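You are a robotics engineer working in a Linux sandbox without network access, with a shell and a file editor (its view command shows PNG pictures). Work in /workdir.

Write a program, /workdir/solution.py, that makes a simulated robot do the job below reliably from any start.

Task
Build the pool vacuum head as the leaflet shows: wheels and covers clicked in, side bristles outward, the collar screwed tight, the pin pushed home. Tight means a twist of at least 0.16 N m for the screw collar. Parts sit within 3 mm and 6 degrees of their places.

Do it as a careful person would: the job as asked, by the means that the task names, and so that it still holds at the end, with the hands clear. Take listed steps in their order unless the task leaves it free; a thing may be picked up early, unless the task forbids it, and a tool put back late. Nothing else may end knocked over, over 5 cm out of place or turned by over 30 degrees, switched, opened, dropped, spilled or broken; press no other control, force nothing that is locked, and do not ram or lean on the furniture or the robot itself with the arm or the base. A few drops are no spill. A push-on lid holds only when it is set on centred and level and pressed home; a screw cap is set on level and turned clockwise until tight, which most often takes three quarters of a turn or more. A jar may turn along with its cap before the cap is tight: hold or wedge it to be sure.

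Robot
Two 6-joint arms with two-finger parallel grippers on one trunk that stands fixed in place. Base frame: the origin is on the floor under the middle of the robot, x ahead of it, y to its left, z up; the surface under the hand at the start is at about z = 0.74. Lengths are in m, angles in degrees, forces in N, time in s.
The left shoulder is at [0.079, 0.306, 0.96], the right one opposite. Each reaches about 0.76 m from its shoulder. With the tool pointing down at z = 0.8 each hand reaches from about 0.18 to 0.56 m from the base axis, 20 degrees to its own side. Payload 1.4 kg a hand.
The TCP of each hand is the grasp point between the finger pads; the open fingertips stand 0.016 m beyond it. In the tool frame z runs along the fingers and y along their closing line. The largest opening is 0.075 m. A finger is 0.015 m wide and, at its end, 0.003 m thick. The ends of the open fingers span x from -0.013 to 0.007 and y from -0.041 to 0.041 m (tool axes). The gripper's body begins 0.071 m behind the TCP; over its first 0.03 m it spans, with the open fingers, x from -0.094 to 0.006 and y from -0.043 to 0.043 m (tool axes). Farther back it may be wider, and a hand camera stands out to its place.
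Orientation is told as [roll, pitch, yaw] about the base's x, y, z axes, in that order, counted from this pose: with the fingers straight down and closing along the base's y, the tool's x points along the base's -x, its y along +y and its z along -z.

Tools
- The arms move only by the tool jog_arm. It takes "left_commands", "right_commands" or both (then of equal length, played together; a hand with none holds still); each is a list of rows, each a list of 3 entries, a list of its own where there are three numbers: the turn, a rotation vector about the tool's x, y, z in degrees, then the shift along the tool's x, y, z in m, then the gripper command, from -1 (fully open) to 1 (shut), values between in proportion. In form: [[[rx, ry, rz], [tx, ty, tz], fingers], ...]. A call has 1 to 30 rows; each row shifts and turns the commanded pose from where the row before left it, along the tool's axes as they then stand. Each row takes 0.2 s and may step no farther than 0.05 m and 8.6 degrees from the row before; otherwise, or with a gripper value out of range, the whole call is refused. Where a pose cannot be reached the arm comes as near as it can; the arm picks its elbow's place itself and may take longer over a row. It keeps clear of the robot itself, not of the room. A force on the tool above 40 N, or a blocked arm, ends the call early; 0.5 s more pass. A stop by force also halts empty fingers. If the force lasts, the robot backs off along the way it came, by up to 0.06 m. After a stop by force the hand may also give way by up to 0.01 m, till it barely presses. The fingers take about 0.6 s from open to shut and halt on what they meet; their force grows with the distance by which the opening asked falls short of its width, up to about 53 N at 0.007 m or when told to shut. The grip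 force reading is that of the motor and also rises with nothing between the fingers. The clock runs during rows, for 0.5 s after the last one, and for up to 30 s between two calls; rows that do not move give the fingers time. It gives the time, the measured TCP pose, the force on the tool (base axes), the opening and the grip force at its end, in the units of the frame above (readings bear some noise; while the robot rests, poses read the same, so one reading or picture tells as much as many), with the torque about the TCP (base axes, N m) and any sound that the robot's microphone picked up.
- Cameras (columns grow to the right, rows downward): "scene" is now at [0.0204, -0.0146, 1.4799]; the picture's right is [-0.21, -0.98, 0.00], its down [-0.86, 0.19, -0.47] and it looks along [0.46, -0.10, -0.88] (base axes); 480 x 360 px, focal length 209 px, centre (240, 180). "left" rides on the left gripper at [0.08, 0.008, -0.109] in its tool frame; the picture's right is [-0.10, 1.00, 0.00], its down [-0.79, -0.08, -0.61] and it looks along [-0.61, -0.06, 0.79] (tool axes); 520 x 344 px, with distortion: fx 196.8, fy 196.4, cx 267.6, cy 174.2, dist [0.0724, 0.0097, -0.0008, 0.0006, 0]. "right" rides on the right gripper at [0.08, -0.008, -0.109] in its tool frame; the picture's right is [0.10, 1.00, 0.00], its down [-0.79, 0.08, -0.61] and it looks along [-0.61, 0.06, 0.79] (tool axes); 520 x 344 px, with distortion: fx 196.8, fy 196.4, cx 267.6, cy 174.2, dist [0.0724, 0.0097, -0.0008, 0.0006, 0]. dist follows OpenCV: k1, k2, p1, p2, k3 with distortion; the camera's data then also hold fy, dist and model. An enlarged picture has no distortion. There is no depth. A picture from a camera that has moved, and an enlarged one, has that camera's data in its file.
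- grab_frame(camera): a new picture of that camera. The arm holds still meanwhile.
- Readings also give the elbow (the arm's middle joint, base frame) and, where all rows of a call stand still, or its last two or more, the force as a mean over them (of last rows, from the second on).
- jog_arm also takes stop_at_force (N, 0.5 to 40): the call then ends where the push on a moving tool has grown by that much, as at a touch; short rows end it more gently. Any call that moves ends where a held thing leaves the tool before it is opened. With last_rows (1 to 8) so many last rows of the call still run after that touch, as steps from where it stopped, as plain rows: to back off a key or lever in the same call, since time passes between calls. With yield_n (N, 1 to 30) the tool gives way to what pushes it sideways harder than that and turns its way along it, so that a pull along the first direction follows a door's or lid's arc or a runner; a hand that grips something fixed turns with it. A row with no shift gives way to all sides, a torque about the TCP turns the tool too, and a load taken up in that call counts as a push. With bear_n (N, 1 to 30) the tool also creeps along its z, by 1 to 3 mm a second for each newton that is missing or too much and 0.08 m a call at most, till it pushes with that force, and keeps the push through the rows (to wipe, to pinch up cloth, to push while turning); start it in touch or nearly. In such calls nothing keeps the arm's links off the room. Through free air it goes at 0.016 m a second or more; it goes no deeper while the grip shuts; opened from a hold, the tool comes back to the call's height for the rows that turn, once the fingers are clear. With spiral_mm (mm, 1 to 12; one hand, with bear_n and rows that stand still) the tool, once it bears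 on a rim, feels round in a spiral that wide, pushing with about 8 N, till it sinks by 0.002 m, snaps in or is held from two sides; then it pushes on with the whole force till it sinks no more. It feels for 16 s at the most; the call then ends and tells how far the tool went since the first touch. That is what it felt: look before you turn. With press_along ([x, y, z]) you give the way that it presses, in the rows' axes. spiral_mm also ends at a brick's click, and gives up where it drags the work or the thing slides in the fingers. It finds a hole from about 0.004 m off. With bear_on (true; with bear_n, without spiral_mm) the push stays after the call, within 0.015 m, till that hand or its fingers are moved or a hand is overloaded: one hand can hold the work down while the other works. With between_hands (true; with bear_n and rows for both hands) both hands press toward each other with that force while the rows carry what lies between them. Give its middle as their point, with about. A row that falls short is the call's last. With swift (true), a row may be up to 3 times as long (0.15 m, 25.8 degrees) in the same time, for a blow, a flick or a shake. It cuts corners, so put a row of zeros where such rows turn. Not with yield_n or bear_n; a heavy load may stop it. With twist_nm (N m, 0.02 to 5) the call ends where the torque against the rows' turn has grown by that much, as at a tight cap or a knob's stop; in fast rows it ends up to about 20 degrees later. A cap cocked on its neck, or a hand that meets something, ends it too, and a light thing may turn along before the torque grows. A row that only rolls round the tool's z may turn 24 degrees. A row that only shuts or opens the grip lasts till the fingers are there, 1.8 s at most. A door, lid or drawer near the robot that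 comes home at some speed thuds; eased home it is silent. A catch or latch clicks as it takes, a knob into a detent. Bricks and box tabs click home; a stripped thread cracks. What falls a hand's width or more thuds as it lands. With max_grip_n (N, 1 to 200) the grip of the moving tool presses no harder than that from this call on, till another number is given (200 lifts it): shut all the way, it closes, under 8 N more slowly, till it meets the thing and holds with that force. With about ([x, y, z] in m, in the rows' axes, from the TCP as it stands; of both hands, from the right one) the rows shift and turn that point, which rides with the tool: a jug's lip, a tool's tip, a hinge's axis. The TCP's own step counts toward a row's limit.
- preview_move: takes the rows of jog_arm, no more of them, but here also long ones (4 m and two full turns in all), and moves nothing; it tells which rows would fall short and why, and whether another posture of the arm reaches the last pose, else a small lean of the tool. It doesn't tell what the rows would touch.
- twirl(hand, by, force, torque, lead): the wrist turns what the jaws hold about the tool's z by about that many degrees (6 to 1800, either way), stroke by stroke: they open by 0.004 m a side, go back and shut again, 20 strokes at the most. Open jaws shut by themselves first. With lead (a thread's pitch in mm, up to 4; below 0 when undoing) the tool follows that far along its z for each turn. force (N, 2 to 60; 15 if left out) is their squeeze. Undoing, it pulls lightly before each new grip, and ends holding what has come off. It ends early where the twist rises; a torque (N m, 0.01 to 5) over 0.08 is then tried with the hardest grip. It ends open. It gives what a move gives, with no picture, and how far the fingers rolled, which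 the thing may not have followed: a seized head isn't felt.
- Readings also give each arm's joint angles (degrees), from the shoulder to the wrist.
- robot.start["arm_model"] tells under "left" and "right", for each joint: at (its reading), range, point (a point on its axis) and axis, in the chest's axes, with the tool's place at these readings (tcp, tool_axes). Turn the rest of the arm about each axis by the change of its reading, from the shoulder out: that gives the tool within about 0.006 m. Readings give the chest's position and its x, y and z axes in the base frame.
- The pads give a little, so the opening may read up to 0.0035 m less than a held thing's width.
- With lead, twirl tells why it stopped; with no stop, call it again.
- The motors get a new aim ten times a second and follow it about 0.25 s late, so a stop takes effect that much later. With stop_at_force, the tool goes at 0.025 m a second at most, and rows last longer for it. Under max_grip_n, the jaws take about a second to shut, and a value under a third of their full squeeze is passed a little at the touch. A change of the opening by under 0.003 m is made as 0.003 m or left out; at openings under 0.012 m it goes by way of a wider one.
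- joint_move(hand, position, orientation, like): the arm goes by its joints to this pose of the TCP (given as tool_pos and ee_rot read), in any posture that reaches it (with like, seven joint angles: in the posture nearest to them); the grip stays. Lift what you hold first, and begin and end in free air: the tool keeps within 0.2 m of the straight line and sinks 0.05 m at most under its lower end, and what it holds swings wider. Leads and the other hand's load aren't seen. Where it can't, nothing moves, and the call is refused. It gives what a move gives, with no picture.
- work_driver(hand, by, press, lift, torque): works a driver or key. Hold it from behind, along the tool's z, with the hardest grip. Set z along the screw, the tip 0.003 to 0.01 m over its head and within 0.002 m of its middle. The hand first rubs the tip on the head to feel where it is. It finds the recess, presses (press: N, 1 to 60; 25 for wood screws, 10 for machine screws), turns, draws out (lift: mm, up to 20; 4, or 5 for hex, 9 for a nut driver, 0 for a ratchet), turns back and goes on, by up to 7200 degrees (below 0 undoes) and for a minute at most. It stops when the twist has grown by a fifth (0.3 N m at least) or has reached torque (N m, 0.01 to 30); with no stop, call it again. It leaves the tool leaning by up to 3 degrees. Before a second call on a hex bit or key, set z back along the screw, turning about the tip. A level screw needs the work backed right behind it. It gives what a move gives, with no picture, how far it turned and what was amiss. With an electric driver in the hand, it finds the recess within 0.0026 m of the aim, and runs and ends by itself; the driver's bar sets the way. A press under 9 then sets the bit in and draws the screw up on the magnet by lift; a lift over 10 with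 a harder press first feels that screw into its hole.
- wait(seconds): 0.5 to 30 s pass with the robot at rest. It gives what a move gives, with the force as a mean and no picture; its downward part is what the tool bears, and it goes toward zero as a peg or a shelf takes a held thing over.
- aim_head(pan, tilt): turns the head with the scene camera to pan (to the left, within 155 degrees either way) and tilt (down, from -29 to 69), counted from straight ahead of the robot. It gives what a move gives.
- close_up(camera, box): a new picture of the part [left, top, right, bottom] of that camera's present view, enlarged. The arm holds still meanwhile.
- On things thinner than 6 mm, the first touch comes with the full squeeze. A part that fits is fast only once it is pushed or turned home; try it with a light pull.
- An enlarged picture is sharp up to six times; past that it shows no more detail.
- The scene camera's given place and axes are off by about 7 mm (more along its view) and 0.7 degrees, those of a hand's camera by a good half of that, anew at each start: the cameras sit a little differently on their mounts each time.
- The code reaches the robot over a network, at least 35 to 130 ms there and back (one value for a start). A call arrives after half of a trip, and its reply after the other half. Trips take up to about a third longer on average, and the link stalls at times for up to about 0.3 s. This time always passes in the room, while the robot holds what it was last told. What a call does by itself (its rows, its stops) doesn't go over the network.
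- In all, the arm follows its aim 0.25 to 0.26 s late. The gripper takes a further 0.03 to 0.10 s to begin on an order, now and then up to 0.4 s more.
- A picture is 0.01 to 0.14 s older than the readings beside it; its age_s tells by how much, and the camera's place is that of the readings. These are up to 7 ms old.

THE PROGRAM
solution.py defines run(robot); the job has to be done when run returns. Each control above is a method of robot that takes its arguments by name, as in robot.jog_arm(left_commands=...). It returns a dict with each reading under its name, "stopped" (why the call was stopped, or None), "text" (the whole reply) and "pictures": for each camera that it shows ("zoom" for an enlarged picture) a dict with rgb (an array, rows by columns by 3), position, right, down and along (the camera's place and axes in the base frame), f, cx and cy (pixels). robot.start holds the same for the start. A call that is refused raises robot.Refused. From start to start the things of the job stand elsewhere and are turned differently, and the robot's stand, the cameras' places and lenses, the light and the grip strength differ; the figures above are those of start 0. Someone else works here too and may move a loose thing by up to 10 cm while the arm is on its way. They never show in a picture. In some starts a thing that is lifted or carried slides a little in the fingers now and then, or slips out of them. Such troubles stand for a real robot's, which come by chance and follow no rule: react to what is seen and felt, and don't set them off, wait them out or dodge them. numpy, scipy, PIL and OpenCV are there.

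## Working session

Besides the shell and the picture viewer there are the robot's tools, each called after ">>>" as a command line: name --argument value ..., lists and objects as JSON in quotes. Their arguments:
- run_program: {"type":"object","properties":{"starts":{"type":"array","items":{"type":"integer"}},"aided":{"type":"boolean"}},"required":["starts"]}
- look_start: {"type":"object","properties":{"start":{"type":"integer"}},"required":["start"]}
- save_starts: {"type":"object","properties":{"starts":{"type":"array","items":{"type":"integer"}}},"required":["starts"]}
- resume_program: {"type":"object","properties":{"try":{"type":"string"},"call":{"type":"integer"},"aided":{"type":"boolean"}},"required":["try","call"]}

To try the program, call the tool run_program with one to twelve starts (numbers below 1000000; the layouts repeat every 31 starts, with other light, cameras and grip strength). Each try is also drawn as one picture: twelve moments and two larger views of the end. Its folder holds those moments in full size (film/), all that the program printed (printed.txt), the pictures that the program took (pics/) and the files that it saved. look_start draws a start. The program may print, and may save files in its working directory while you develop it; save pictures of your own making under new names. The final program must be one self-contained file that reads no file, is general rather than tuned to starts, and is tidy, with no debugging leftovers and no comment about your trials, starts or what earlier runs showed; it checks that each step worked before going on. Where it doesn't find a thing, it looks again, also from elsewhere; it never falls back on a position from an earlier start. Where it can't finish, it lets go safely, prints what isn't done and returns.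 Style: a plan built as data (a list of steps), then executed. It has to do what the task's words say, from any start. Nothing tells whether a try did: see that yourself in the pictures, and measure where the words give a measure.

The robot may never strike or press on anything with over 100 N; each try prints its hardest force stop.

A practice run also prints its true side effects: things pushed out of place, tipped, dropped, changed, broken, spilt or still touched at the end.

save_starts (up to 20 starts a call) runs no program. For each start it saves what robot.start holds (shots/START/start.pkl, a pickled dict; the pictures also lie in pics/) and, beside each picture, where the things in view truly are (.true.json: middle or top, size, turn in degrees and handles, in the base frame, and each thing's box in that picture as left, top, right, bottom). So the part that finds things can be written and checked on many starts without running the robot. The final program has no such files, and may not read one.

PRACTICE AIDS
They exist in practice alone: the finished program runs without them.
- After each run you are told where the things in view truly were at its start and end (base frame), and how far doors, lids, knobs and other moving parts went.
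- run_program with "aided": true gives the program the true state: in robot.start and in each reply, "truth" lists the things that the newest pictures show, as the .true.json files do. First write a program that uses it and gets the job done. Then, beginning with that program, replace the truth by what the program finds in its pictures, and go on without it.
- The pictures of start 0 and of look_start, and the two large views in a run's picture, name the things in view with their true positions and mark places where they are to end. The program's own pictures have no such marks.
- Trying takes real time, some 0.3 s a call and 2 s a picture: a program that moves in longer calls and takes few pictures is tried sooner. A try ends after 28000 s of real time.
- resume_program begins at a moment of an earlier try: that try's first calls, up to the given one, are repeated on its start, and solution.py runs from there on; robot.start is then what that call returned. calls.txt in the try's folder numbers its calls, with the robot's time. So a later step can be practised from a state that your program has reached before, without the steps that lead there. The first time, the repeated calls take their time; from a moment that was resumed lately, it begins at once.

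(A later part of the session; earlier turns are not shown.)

>>> run_program --starts '[20,21,22,23,24,25,26,27,28,29,30,191]'

```text
start 20: the program ran to its end; ended at 2378 s after 1349 calls; force stops 0; side effects: none; picture: runs/028_start20/film.png
truly, at the start (base frame, m): vacuum head deck middle [0.381, -0.106, 0.771], turned -90.0 degrees; ballast weight middle [0.371, 0.234, 0.748], turned -8.0 degrees; ballast weight middle [0.282, 0.302, 0.748], turned -56.0 degrees; ballast weight middle [0.316, 0.42, 0.748], turned 160.0 degrees; ballast weight middle [0.528, 0.418, 0.748], turned -14.0 degrees; side brush middle [0.348, -0.511, 0.752], turned -142.0 degrees; side brush middle [0.438, -0.531, 0.752], turned 180.0 degrees; slip ring middle [0.553, 0.067, 0.756], turned -85.0 degrees; hose swivel middle [0.567, -0.081, 0.769], turned -71.0 degrees; pole fork middle [0.566, -0.284, 0.802], turned -128.0 degrees; fork pin middle [0.257, -0.49, 0.748], turned 106.0 degrees; vacuum wheel middle [0.261, 0.228, 0.76], turned 91.0 degrees; weight cover middle [0.256, -0.348, 0.748], turned -44.0 degrees; vacuum wheel middle [0.248, 0.094, 0.76], turned 22.0 degrees; weight cover middle [0.336, -0.594, 0.748], turned 126.0 degrees; vacuum wheel middle [0.672, 0.184, 0.76], turned -52.0 degrees
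truly, at the end (base frame, m): vacuum head deck middle [0.364, -0.109, 0.771], turned -92.0 degrees; ballast weight middle [0.326, -0.185, 0.764], turned -92.0 degrees; ballast weight middle [0.398, -0.188, 0.764], turned 88.0 degrees; ballast weight middle [0.331, -0.031, 0.764], turned 88.0 degrees; ballast weight middle [0.403, -0.033, 0.764], turned -92.0 degrees; side brush middle [0.371, 0.067, 0.768], turned 88.0 degrees; side brush middle [0.358, -0.284, 0.768], turned -92.0 degrees; slip ring middle [0.364, -0.109, 0.792], turned -131.0 degrees; hose swivel middle [0.364, -0.11, 0.824], turned -111.0 degrees; pole fork middle [0.418, -0.11, 0.818], turned -92.0 degrees; fork pin middle [0.418, -0.119, 0.79], turned -92.0 degrees; vacuum wheel middle [0.395, -0.244, 0.761], turned 88.0 degrees; weight cover middle [0.325, -0.185, 0.769], turned 88.0 degrees; vacuum wheel middle [0.323, -0.242, 0.761], turned -92.0 degrees; weight cover middle [0.331, -0.031, 0.769], turned -92.0 degrees; vacuum wheel middle [0.405, 0.024, 0.761], turned -92.0 degrees

start 21: the program ran to its end; ended at 1156 s after 701 calls; force stops 0; side effects: none; picture: runs/028_start21/film.png
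truly, at the start (base frame, m): vacuum head deck middle [0.381, -0.035, 0.771], turned -90.0 degrees; ballast weight middle [0.305, 0.519, 0.748], turned 20.0 degrees; ballast weight middle [0.561, 0.35, 0.748], turned -73.0 degrees; ballast weight middle [0.376, 0.491, 0.748], turned -146.0 degrees; ballast weight middle [0.479, 0.404, 0.748], turned -15.0 degrees; side brush middle [0.307, -0.323, 0.752], turned 55.0 degrees; side brush middle [0.587, -0.302, 0.752], turned -17.0 degrees; slip ring middle [0.554, 0.102, 0.756], turned -106.0 degrees; hose swivel middle [0.524, -0.112, 0.769], turned -116.0 degrees; pole fork middle [0.531, -0.203, 0.802], turned -108.0 degrees; fork pin middle [0.286, -0.565, 0.748], turned -164.0 degrees; vacuum wheel middle [0.641, 0.425, 0.76], turned -104.0 degrees; weight cover middle [0.38, -0.429, 0.748], turned -23.0 degrees; vacuum wheel middle [0.32, 0.315, 0.76], turned 74.0 degrees; weight cover middle [0.281, -0.457, 0.748], turned -14.0 degrees; vacuum wheel middle [0.344, 0.404, 0.76], turned 113.0 degrees
truly, at the end (base frame, m): vacuum head deck middle [0.378, -0.034, 0.771], turned -90.0 degrees; ballast weight middle [0.342, 0.043, 0.764], turned -90.0 degrees; ballast weight middle [0.414, -0.111, 0.764], turned -90.0 degrees; ballast weight middle [0.414, 0.042, 0.764], turned 90.0 degrees; ballast weight middle [0.342, -0.112, 0.764], turned -90.0 degrees; side brush middle [0.307, -0.323, 0.752], turned 55.0 degrees; side brush middle [0.587, -0.302, 0.752], turned -17.0 degrees; slip ring middle [0.554, 0.102, 0.756], turned -106.0 degrees; hose swivel middle [0.524, -0.112, 0.769], turned -116.0 degrees; pole fork middle [0.531, -0.203, 0.802], turned -108.0 degrees; fork pin middle [0.286, -0.565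, 0.748], turned -164.0 degrees; vacuum wheel middle [0.415, 0.1, 0.761], turned -90.0 degrees; weight cover middle [0.343, 0.043, 0.769], turned 90.0 degrees; vacuum wheel middle [0.342, -0.168, 0.761], turned 90.0 degrees; weight cover middle [0.342, -0.111, 0.769], turned 90.0 degrees; vacuum wheel middle [0.343, 0.1, 0.761], turned 90.0 degrees
FAILED fit the cover no. 4 Trouble('the cover is out of reach')

start 22: the program ran to its end; ended at 1915 s after 1112 calls; force stops 0; side effects: none; picture: runs/028_start22/film.png
truly, at the start (base frame, m): vacuum head deck middle [0.381, -0.035, 0.771], turned -90.0 degrees; ballast weight middle [0.44, 0.5, 0.748], turned 29.0 degrees; ballast weight middle [0.624, 0.321, 0.748], turned 129.0 degrees; ballast weight middle [0.256, 0.334, 0.748], turned -33.0 degrees; ballast weight middle [0.307, 0.466, 0.748], turned -16.0 degrees; side brush middle [0.254, -0.249, 0.752], turned -166.0 degrees; side brush middle [0.33, -0.54, 0.752], turned 64.0 degrees; slip ring middle [0.554, 0.101, 0.756], turned -116.0 degrees; hose swivel middle [0.59, 0.205, 0.769], turned -129.0 degrees; pole fork middle [0.523, -0.199, 0.802], turned -96.0 degrees; fork pin middle [0.37, -0.48, 0.748], turned 1.0 degrees; vacuum wheel middle [0.268, 0.179, 0.76], turned -22.0 degrees; weight cover middle [0.439, -0.297, 0.748], turned 36.0 degrees; vacuum wheel middle [0.366, 0.372, 0.76], turned 140.0 degrees; weight cover middle [0.445, -0.464, 0.748], turned -34.0 degrees; vacuum wheel middle [0.397, 0.316, 0.76], turned -98.0 degrees
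truly, at the end (base frame, m): vacuum head deck middle [0.373, -0.035, 0.771], turned -93.0 degrees; ballast weight middle [0.333, -0.11, 0.764], turned -93.0 degrees; ballast weight middle [0.405, -0.114, 0.764], turned 87.0 degrees; ballast weight middle [0.342, 0.044, 0.764], turned -93.0 degrees; ballast weight middle [0.413, 0.04, 0.764], turned -93.0 degrees; side brush middle [0.363, -0.21, 0.768], turned -93.0 degrees; side brush middle [0.383, 0.14, 0.768], turned 87.0 degrees; slip ring middle [0.373, -0.035, 0.792], turned 166.0 degrees; hose swivel middle [0.373, -0.035, 0.824], turned -162.0 degrees; pole fork middle [0.427, -0.038, 0.818], turned -93.0 degrees; fork pin middle [0.427, -0.046, 0.79], turned -93.0 degrees; vacuum wheel middle [0.33, -0.167, 0.761], turned -93.0 degrees; weight cover middle [0.405, -0.114, 0.769], turned 87.0 degrees; vacuum wheel middle [0.345, 0.101, 0.761], turned 86.0 degrees; weight cover middle [0.342, 0.044, 0.769], turned 87.0 degrees; vacuum wheel middle [0.401, -0.171, 0.761], turned -92.0 degrees

start 23: the program ran to its end; ended at 824 s after 523 calls; force stops 0; side effects: none; picture: runs/028_start23/film.png
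truly, at the start (base frame, m): vacuum head deck middle [0.346, 0.0, 0.771], turned -90.0 degrees; ballast weight middle [0.569, 0.337, 0.748], turned -23.0 degrees; ballast weight middle [0.217, 0.211, 0.748], turned -160.0 degrees; ballast weight middle [0.334, 0.537, 0.748], turned -2.0 degrees; ballast weight middle [0.507, 0.392, 0.748], turned -150.0 degrees; side brush middle [0.328, -0.369, 0.752], turned 162.0 degrees; side brush middle [0.406, -0.329, 0.752], turned 14.0 degrees; slip ring middle [0.496, 0.13, 0.756], turned -89.0 degrees; hose swivel middle [0.531, 0.065, 0.769], turned -96.0 degrees; pole fork middle [0.463, -0.186, 0.802], turned -59.0 degrees; fork pin middle [0.411, -0.235, 0.748], turned -134.0 degrees; vacuum wheel middle [0.255, 0.43, 0.76], turned 0.0 degrees; weight cover middle [0.293, -0.286, 0.748], turned -14.0 degrees; vacuum wheel middle [0.36, 0.33, 0.757], turned -11.0 degrees; weight cover middle [0.236, -0.352, 0.748], turned 90.0 degrees; vacuum wheel middle [0.532, 0.217, 0.76], turned 116.0 degrees
truly, at the end (base frame, m): vacuum head deck middle [0.342, 0.003, 0.771], turned -90.0 degrees; ballast weight middle [0.305, 0.08, 0.764], turned -89.0 degrees; ballast weight middle [0.217, 0.211, 0.748], turned -160.0 degrees; ballast weight middle [0.306, -0.074, 0.764], turned -89.0 degrees; ballast weight middle [0.378, -0.073, 0.764], turned 90.0 degrees; side brush middle [0.328, -0.369, 0.752], turned 162.0 degrees; side brush middle [0.406, -0.329, 0.752], turned 14.0 degrees; slip ring middle [0.496, 0.13, 0.756], turned -89.0 degrees; hose swivel middle [0.54, 0.002, 0.769], turned -95.0 degrees; pole fork middle [0.463, -0.186, 0.802], turned -59.0 degrees; fork pin middle [0.411, -0.235, 0.748], turned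 -134.0 degrees; vacuum wheel middle [0.377, 0.137, 0.761], turned -90.0 degrees; weight cover middle [0.293, -0.286, 0.748], turned -14.0 degrees; vacuum wheel middle [0.305, 0.137, 0.761], turned 90.0 degrees; weight cover middle [0.236, -0.352, 0.748], turned 90.0 degrees; vacuum wheel middle [0.379, -0.131, 0.761], turned 91.0 degrees
FAILED fit the weight no. 4 Trouble('the weight is out of reach')

start 24: the program ran to its end; ended at 3120 s after 1666 calls; force stops 0; side effects: none; picture: runs/028_start24/film.png
truly, at the start (base frame, m): vacuum head deck middle [0.452, -0.035, 0.771], turned -90.0 degrees; ballast weight middle [0.691, 0.378, 0.748], turned 149.0 degrees; ballast weight middle [0.413, 0.398, 0.748], turned 137.0 degrees; ballast weight middle [0.497, 0.306, 0.748], turned -30.0 degrees; ballast weight middle [0.472, 0.462, 0.748], turned 169.0 degrees; side brush middle [0.686, -0.285, 0.752], turned 43.0 degrees; side brush middle [0.504, -0.409, 0.752], turned -141.0 degrees; slip ring middle [0.63, 0.109, 0.756], turned -102.0 degrees; hose swivel middle [0.391, -0.312, 0.769], turned -85.0 degrees; pole fork middle [0.589, -0.244, 0.802], turned -106.0 degrees; fork pin middle [0.488, -0.57, 0.748], turned 74.0 degrees; vacuum wheel middle [0.688, 0.233, 0.76], turned 0.0 degrees; weight cover middle [0.327, -0.242, 0.748], turned -151.0 degrees; vacuum wheel middle [0.599, 0.366, 0.76], turned 157.0 degrees; weight cover middle [0.428, -0.431, 0.748], turned -90.0 degrees; vacuum wheel middle [0.353, 0.326, 0.76], turned 117.0 degrees
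truly, at the end (base frame, m): vacuum head deck middle [0.448, -0.034, 0.771], turned -90.0 degrees; ballast weight middle [0.484, 0.043, 0.764], turned 90.0 degrees; ballast weight middle [0.412, 0.043, 0.764], turned 90.0 degrees; ballast weight middle [0.483, -0.111, 0.764], turned -90.0 degrees; ballast weight middle [0.411, -0.111, 0.764], turned 90.0 degrees; side brush middle [0.447, -0.21, 0.768], turned -91.0 degrees; side brush middle [0.449, 0.142, 0.768], turned 90.0 degrees; hose swivel middle [0.447, -0.034, 0.824], turned -142.0 degrees; pole fork middle [0.502, -0.034, 0.818], turned -90.0 degrees; fork pin middle [0.502, -0.042, 0.79], turned -90.0 degrees; vacuum wheel middle [0.412, 0.1, 0.761], turned 89.0 degrees; weight cover middle [0.412, 0.043, 0.769], turned -90.0 degrees; vacuum wheel middle [0.484, 0.1, 0.761], turned -90.0 degrees; weight cover middle [0.411, -0.111, 0.769], turned 90.0 degrees; vacuum wheel middle [0.411, -0.168, 0.761], turned 91.0 degrees; weight cover middle [0.483, -0.111, 0.769], turned 90.0 degrees

start 25: the program ran to its end; ended at 3151 s after 2097 calls; force stops 0; side effects: none; picture: runs/028_start25/film.png
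truly, at the start (base frame, m): vacuum head deck middle [0.381, 0.035, 0.771], turned -90.0 degrees; ballast weight middle [0.494, 0.583, 0.748], turned -170.0 degrees; ballast weight middle [0.337, 0.469, 0.748], turned -3.0 degrees; ballast weight middle [0.551, 0.451, 0.748], turned 16.0 degrees; ballast weight middle [0.609, 0.323, 0.748], turned 141.0 degrees; side brush middle [0.556, -0.222, 0.752], turned 89.0 degrees; side brush middle [0.429, -0.317, 0.752], turned 163.0 degrees; slip ring middle [0.567, 0.191, 0.756], turned -112.0 degrees; hose swivel middle [0.484, 0.135, 0.769], turned -60.0 degrees; pole fork middle [0.512, -0.139, 0.802], turned -61.0 degrees; fork pin middle [0.353, -0.444, 0.748], turned -150.0 degrees; vacuum wheel middle [0.22, 0.315, 0.757], turned 134.0 degrees; weight cover middle [0.313, -0.224, 0.748], turned 45.0 degrees; vacuum wheel middle [0.258, 0.415, 0.76], turned -169.0 degrees; weight cover middle [0.347, -0.353, 0.748], turned 82.0 degrees; vacuum wheel middle [0.362, 0.343, 0.757], turned 26.0 degrees
truly, at the end (base frame, m): vacuum head deck middle [0.378, 0.042, 0.771], turned -90.0 degrees; ballast weight middle [0.414, -0.034, 0.764], turned 90.0 degrees; ballast weight middle [0.342, -0.035, 0.764], turned -90.0 degrees; ballast weight middle [0.412, 0.123, 0.767], turned -90.0 degrees; side brush middle [0.556, -0.229, 0.752], turned 83.0 degrees; side brush middle [0.429, -0.317, 0.752], turned 163.0 degrees; slip ring middle [0.567, 0.191, 0.756], turned -112.0 degrees; hose swivel middle [0.484, 0.135, 0.769], turned -60.0 degrees; pole fork middle [0.584, -0.148, 0.754], turned -120.0 degrees; fork pin middle [0.353, -0.444, 0.748], turned -150.0 degrees; vacuum wheel middle [0.343, -0.093, 0.761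], turned 91.0 degrees; weight cover middle [0.313, -0.224, 0.748], turned 45.0 degrees; vacuum wheel middle [0.415, -0.092, 0.761], turned -89.0 degrees; weight cover middle [0.412, 0.123, 0.771], turned -90.0 degrees; vacuum wheel middle [0.413, 0.176, 0.761], turned -89.0 degrees; weight cover middle [0.536, -0.324, 0.748], turned -96.0 degrees
FAILED fit the cover no. 2 Trouble('the cover is not in its seat')

start 26: the program ran to its end; ended at 1942 s after 1141 calls; force stops 0; side effects: none; picture: runs/028_start26/film.png
truly, at the start (base frame, m): vacuum head deck middle [0.381, 0.035, 0.771], turned -90.0 degrees; ballast weight middle [0.295, 0.432, 0.748], turned 24.0 degrees; ballast weight middle [0.625, 0.34, 0.748], turned 44.0 degrees; ballast weight middle [0.466, 0.485, 0.748], turned 147.0 degrees; side brush middle [0.295, -0.289, 0.752], turned -62.0 degrees; side brush middle [0.531, -0.395, 0.752], turned -102.0 degrees; slip ring middle [0.52, 0.174, 0.756], turned -83.0 degrees; hose swivel middle [0.582, 0.077, 0.769], turned -71.0 degrees; pole fork middle [0.514, -0.148, 0.802], turned -82.0 degrees; fork pin middle [0.469, -0.2, 0.748], turned -149.0 degrees; vacuum wheel middle [0.385, 0.401, 0.76], turned -67.0 degrees; weight cover middle [0.32, -0.381, 0.748], turned 97.0 degrees; vacuum wheel middle [0.509, 0.554, 0.76], turned 73.0 degrees; weight cover middle [0.277, -0.167, 0.748], turned 141.0 degrees; vacuum wheel middle [0.256, 0.219, 0.76], turned 122.0 degrees; weight cover middle [0.588, -0.205, 0.748], turned 138.0 degrees
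truly, at the end (base frame, m): vacuum head deck middle [0.372, 0.041, 0.771], turned -90.0 degrees; ballast weight middle [0.337, 0.118, 0.764], turned -90.0 degrees; ballast weight middle [0.336, -0.036, 0.764], turned 90.0 degrees; side brush middle [0.372, -0.134, 0.768], turned -90.0 degrees; side brush middle [0.372, 0.217, 0.768], turned 90.0 degrees; slip ring middle [0.372, 0.041, 0.792], turned -98.0 degrees; hose swivel middle [0.373, 0.041, 0.824], turned -16.0 degrees; pole fork middle [0.426, 0.042, 0.818], turned -90.0 degrees; fork pin middle [0.426, 0.033, 0.79], turned -91.0 degrees; vacuum wheel middle [0.336, -0.093, 0.761], turned -89.0 degrees; weight cover middle [0.336, 0.118, 0.769], turned -90.0 degrees; vacuum wheel middle [0.408, 0.175, 0.761], turned 90.0 degrees; weight cover middle [0.336, -0.036, 0.769], turned -90.0 degrees; vacuum wheel middle [0.336, 0.175, 0.761], turned 89.0 degrees; weight cover middle [0.408, -0.036, 0.769], turned 90.0 degrees; vacuum wheel middle [0.408, -0.093, 0.761], turned -90.0 degrees

start 27: the program ran to its end; ended at 2336 s after 1286 calls; force stops 0; side effects: none; picture: runs/028_start27/film.png
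truly, at the start (base frame, m): vacuum head deck middle [0.452, -0.035, 0.771], turned -90.0 degrees; ballast weight middle [0.388, 0.36, 0.748], turned -132.0 degrees; ballast weight middle [0.565, 0.397, 0.748], turned -8.0 degrees; ballast weight middle [0.326, 0.473, 0.748], turned 96.0 degrees; ballast weight middle [0.517, 0.514, 0.748], turned 143.0 degrees; side brush middle [0.376, -0.366, 0.752], turned -61.0 degrees; side brush middle [0.345, -0.547, 0.752], turned 156.0 degrees; slip ring middle [0.615, 0.096, 0.756], turned -93.0 degrees; hose swivel middle [0.515, -0.294, 0.769], turned 132.0 degrees; pole fork middle [0.56, -0.236, 0.802], turned -66.0 degrees; fork pin middle [0.609, -0.304, 0.748], turned 21.0 degrees; vacuum wheel middle [0.575, 0.175, 0.76], turned -150.0 degrees; weight cover middle [0.543, -0.459, 0.748], turned -119.0 degrees; vacuum wheel middle [0.318, 0.317, 0.76], turned -55.0 degrees; weight cover middle [0.703, -0.357, 0.748], turned -98.0 degrees; vacuum wheel middle [0.409, 0.5, 0.76], turned 8.0 degrees
truly, at the end (base frame, m): vacuum head deck middle [0.449, -0.033, 0.771], turned -90.0 degrees; ballast weight middle [0.413, -0.111, 0.764], turned 90.0 degrees; ballast weight middle [0.412, 0.044, 0.764], turned -90.0 degrees; ballast weight middle [0.485, 0.044, 0.764], turned -90.0 degrees; ballast weight middle [0.485, -0.111, 0.764], turned 90.0 degrees; side brush middle [0.449, 0.143, 0.768], turned 90.0 degrees; side brush middle [0.449, -0.209, 0.768], turned -90.0 degrees; slip ring middle [0.449, -0.033, 0.792], turned 178.0 degrees; hose swivel middle [0.449, -0.033, 0.824], turned 161.0 degrees; pole fork middle [0.503, -0.033, 0.818], turned -90.0 degrees; fork pin middle [0.503, -0.041, 0.79],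 turned -90.0 degrees; vacuum wheel middle [0.413, 0.101, 0.761], turned -90.0 degrees; weight cover middle [0.485, 0.044, 0.769], turned -90.0 degrees; vacuum wheel middle [0.485, -0.167, 0.761], turned -89.0 degrees; weight cover middle [0.485, -0.11, 0.769], turned 90.0 degrees; vacuum wheel middle [0.413, -0.167, 0.761], turned -89.0 degrees

start 28: the program ran to its end; ended at 1978 s after 1147 calls; force stops 0; side effects: none; picture: runs/028_start28/film.png
truly, at the start (base frame, m): vacuum head deck middle [0.381, -0.106, 0.771], turned -90.0 degrees; ballast weight middle [0.353, 0.265, 0.748], turned 5.0 degrees; ballast weight middle [0.338, 0.437, 0.748], turned -22.0 degrees; ballast weight middle [0.499, 0.32, 0.748], turned -132.0 degrees; ballast weight middle [0.281, 0.341, 0.748], turned -105.0 degrees; side brush middle [0.594, -0.333, 0.752], turned 42.0 degrees; side brush middle [0.413, -0.594, 0.752], turned 90.0 degrees; slip ring middle [0.527, 0.033, 0.756], turned -77.0 degrees; hose swivel middle [0.476, -0.058, 0.769], turned -71.0 degrees; pole fork middle [0.526, -0.265, 0.802], turned -94.0 degrees; fork pin middle [0.365, -0.507, 0.748], turned 75.0 degrees; vacuum wheel middle [0.59, 0.172, 0.76], turned -119.0 degrees; weight cover middle [0.596, -0.477, 0.748], turned -100.0 degrees; vacuum wheel middle [0.25, 0.232, 0.76], turned 116.0 degrees; weight cover middle [0.276, -0.545, 0.748], turned 105.0 degrees; vacuum wheel middle [0.576, 0.245, 0.76], turned 38.0 degrees
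truly, at the end (base frame, m): vacuum head deck middle [0.365, -0.106, 0.771], turned -91.0 degrees; ballast weight middle [0.33, -0.029, 0.764], turned -91.0 degrees; ballast weight middle [0.328, -0.183, 0.764], turned -90.0 degrees; ballast weight middle [0.4, -0.184, 0.764], turned -90.0 degrees; ballast weight middle [0.401, -0.029, 0.764], turned 90.0 degrees; side brush middle [0.363, -0.282, 0.768], turned -91.0 degrees; side brush middle [0.366, 0.069, 0.768], turned 90.0 degrees; slip ring middle [0.365, -0.106, 0.792], turned -63.0 degrees; hose swivel middle [0.365, -0.107, 0.824], turned 123.0 degrees; pole fork middle [0.419, -0.106, 0.818], turned -91.0 degrees; fork pin middle [0.419, -0.115, 0.79], turned -91.0 degrees; vacuum wheel middle [0.402, 0.027, 0.761], turned -91.0 degrees; weight cover middle [0.4, -0.184, 0.769], turned 90.0 degrees; vacuum wheel middle [0.399, -0.241, 0.761], turned -90.0 degrees; weight cover middle [0.328, -0.183, 0.769], turned -90.0 degrees; vacuum wheel middle [0.33, 0.028, 0.761], turned 89.0 degrees

start 29: the program ran to its end; ended at 892 s after 559 calls; force stops 0; side effects: none; picture: runs/028_start29/film.png
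truly, at the start (base frame, m): vacuum head deck middle [0.346, 0.0, 0.771], turned -90.0 degrees; ballast weight middle [0.212, 0.352, 0.748], turned -118.0 degrees; ballast weight middle [0.53, 0.524, 0.748], turned -7.0 degrees; ballast weight middle [0.278, 0.401, 0.748], turned -37.0 degrees; ballast weight middle [0.374, 0.483, 0.748], turned 3.0 degrees; side brush middle [0.334, -0.534, 0.752], turned -6.0 degrees; side brush middle [0.339, -0.424, 0.752], turned -34.0 degrees; slip ring middle [0.507, 0.145, 0.756], turned -95.0 degrees; hose swivel middle [0.537, 0.002, 0.769], turned -113.0 degrees; pole fork middle [0.504, -0.17, 0.802], turned -87.0 degrees; fork pin middle [0.214, -0.164, 0.748], turned 132.0 degrees; vacuum wheel middle [0.241, 0.183, 0.757], turned -131.0 degrees; weight cover middle [0.252, -0.241, 0.748], turned -173.0 degrees; vacuum wheel middle [0.535, 0.353, 0.76], turned -35.0 degrees; weight cover middle [0.302, -0.319, 0.748], turned -126.0 degrees; vacuum wheel middle [0.22, 0.483, 0.76], turned -6.0 degrees
truly, at the end (base frame, m): vacuum head deck middle [0.343, 0.005, 0.771], turned -90.0 degrees; ballast weight middle [0.212, 0.352, 0.748], turned -118.0 degrees; ballast weight middle [0.379, -0.071, 0.764], turned -89.0 degrees; ballast weight middle [0.378, 0.083, 0.764], turned -89.0 degrees; ballast weight middle [0.307, -0.072, 0.764], turned -89.0 degrees; side brush middle [0.334, -0.534, 0.752], turned -6.0 degrees; side brush middle [0.339, -0.424, 0.752], turned -34.0 degrees; slip ring middle [0.507, 0.145, 0.756], turned -95.0 degrees; hose swivel middle [0.537, 0.002, 0.769], turned -113.0 degrees; pole fork middle [0.504, -0.17, 0.802], turned -87.0 degrees; fork pin middle [0.214, -0.164, 0.748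], turned 132.0 degrees; vacuum wheel middle [0.306, 0.139, 0.761], turned 90.0 degrees; weight cover middle [0.252, -0.241, 0.748], turned -173.0 degrees; vacuum wheel middle [0.308, -0.129, 0.761], turned -89.0 degrees; weight cover middle [0.302, -0.319, 0.748], turned -126.0 degrees; vacuum wheel middle [0.378, 0.139, 0.761], turned 90.0 degrees
FAILED fit the weight no. 4 Trouble('the weight is out of reach')

start 30: the program ran to its end; ended at 2085 s after 1199 calls; force stops 0; side effects: none; picture: runs/028_start30/film.png
truly, at the start (base frame, m): vacuum head deck middle [0.452, -0.035, 0.771], turned -90.0 degrees; ballast weight middle [0.466, 0.532, 0.748], turned 51.0 degrees; ballast weight middle [0.329, 0.395, 0.748], turned 124.0 degrees; ballast weight middle [0.703, 0.328, 0.748], turned 33.0 degrees; ballast weight middle [0.634, 0.476, 0.748], turned 27.0 degrees; side brush middle [0.395, -0.421, 0.752], turned 69.0 degrees; side brush middle [0.406, -0.312, 0.752], turned -91.0 degrees; slip ring middle [0.607, 0.088, 0.756], turned -82.0 degrees; hose swivel middle [0.551, -0.049, 0.769], turned -61.0 degrees; pole fork middle [0.562, -0.238, 0.802], turned -91.0 degrees; fork pin middle [0.54, -0.333, 0.748], turned 82.0 degrees; vacuum wheel middle [0.611, 0.313, 0.76], turned -4.0 degrees; weight cover middle [0.325, -0.267, 0.748], turned -145.0 degrees; vacuum wheel middle [0.461, 0.233, 0.766], turned -99.0 degrees; weight cover middle [0.336, -0.369, 0.748], turned 68.0 degrees; vacuum wheel middle [0.317, 0.318, 0.76], turned -108.0 degrees
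truly, at the end (base frame, m): vacuum head deck middle [0.447, -0.035, 0.771], turned -91.0 degrees; ballast weight middle [0.482, -0.113, 0.764], turned -91.0 degrees; ballast weight middle [0.41, -0.112, 0.764], turned 89.0 degrees; ballast weight middle [0.485, 0.041, 0.764], turned -90.0 degrees; ballast weight middle [0.412, 0.043, 0.764], turned 90.0 degrees; side brush middle [0.445, -0.211, 0.768], turned -91.0 degrees; side brush middle [0.45, 0.141, 0.768], turned 90.0 degrees; slip ring middle [0.447, -0.035, 0.792], turned -173.0 degrees; hose swivel middle [0.448, -0.035, 0.824], turned -47.0 degrees; pole fork middle [0.501, -0.035, 0.818], turned -91.0 degrees; fork pin middle [0.502, -0.044, 0.79], turned -91.0 degrees; vacuum wheel middle [0.485, 0.098, 0.761], turned -91.0 degrees; weight cover middle [0.482, -0.113, 0.769], turned -91.0 degrees; vacuum wheel middle [0.481, -0.17, 0.761], turned -90.0 degrees; weight cover middle [0.412, 0.043, 0.769], turned 90.0 degrees; vacuum wheel middle [0.409, -0.168, 0.761], turned -90.0 degrees

start 191: the program ran to its end; ended at 2101 s after 1246 calls; force stops 0; side effects: none; picture: runs/028_start191/film.png
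truly, at the start (base frame, m): vacuum head deck middle [0.416, 0.071, 0.771], turned -90.0 degrees; ballast weight middle [0.299, 0.422, 0.748], turned 138.0 degrees; ballast weight middle [0.473, 0.628, 0.748], turned 95.0 degrees; ballast weight middle [0.488, 0.481, 0.748], turned 33.0 degrees; ballast weight middle [0.715, 0.474, 0.748], turned -168.0 degrees; side brush middle [0.624, -0.153, 0.752], turned 94.0 degrees; side brush middle [0.585, -0.379, 0.752], turned -2.0 degrees; slip ring middle [0.591, 0.232, 0.756], turned -97.0 degrees; hose swivel middle [0.536, 0.13, 0.769], turned -115.0 degrees; pole fork middle [0.56, -0.114, 0.802], turned -94.0 degrees; fork pin middle [0.378, -0.409, 0.748], turned 118.0 degrees; vacuum wheel middle [0.278, 0.516, 0.76], turned -53.0 degrees; weight cover middle [0.415, -0.349, 0.748], turned 15.0 degrees; vacuum wheel middle [0.584, 0.468, 0.76], turned 143.0 degrees; weight cover middle [0.493, -0.203, 0.748], turned -38.0 degrees; vacuum wheel middle [0.515, 0.557, 0.76], turned 119.0 degrees
truly, at the end (base frame, m): vacuum head deck middle [0.413, 0.074, 0.771], turned -90.0 degrees; ballast weight middle [0.377, -0.003, 0.764], turned 90.0 degrees; ballast weight middle [0.449, -0.003, 0.764], turned -90.0 degrees; ballast weight middle [0.449, 0.151, 0.764], turned 90.0 degrees; side brush middle [0.413, -0.102, 0.768], turned -90.0 degrees; side brush middle [0.414, 0.249, 0.768], turned 90.0 degrees; hose swivel middle [0.413, 0.074, 0.824], turned 24.0 degrees; pole fork middle [0.467, 0.074, 0.818], turned 90.0 degrees; fork pin middle [0.467, 0.066, 0.79], turned -90.0 degrees; vacuum wheel middle [0.449, -0.06, 0.761], turned -90.0 degrees; weight cover middle [0.449, -0.003, 0.769], turned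 90.0 degrees; vacuum wheel middle [0.45, 0.208, 0.761], turned 89.0 degrees; weight cover middle [0.377, -0.003, 0.769], turned 90.0 degrees; vacuum wheel middle [0.378, 0.208, 0.761], turned 90.0 degrees; weight cover middle [0.449, 0.151, 0.769], turned -90.0 degrees; vacuum wheel middle [0.377, -0.06, 0.761], turned -90.0 degrees
```

```bash
cd /workdir; for s in 20 21 22 23 24 25 26 27 28 29 30 191; do echo "== $s"; tail -n 8 runs/028_start$s/printed.txt | cut -c1-220; done; cat tools/lg.sh
```

```text
== 20
== 21
FAILED fit the cover no. 4 Trouble('the cover is out of reach')
== 22
== 23
FAILED fit the weight no. 4 Trouble('the weight is out of reach')
== 24
== 25
FAILED fit the cover no. 2 Trouble('the cover is not in its seat')
== 26
== 27
== 28
== 29
FAILED fit the weight no. 4 Trouble('the weight is out of reach')
== 30
== 191
#!/bin/bash
# lg.sh run from to [pattern to drop]
awk -v a=$2 -v b=$3 '$2>=a && $2<=b' runs/$1/log.txt | grep -vE "${4:- fit }" | sed -E 's/ +/ /g; s/\[ /[/g; s/\. /.0 /g' | cut -c1-150
```

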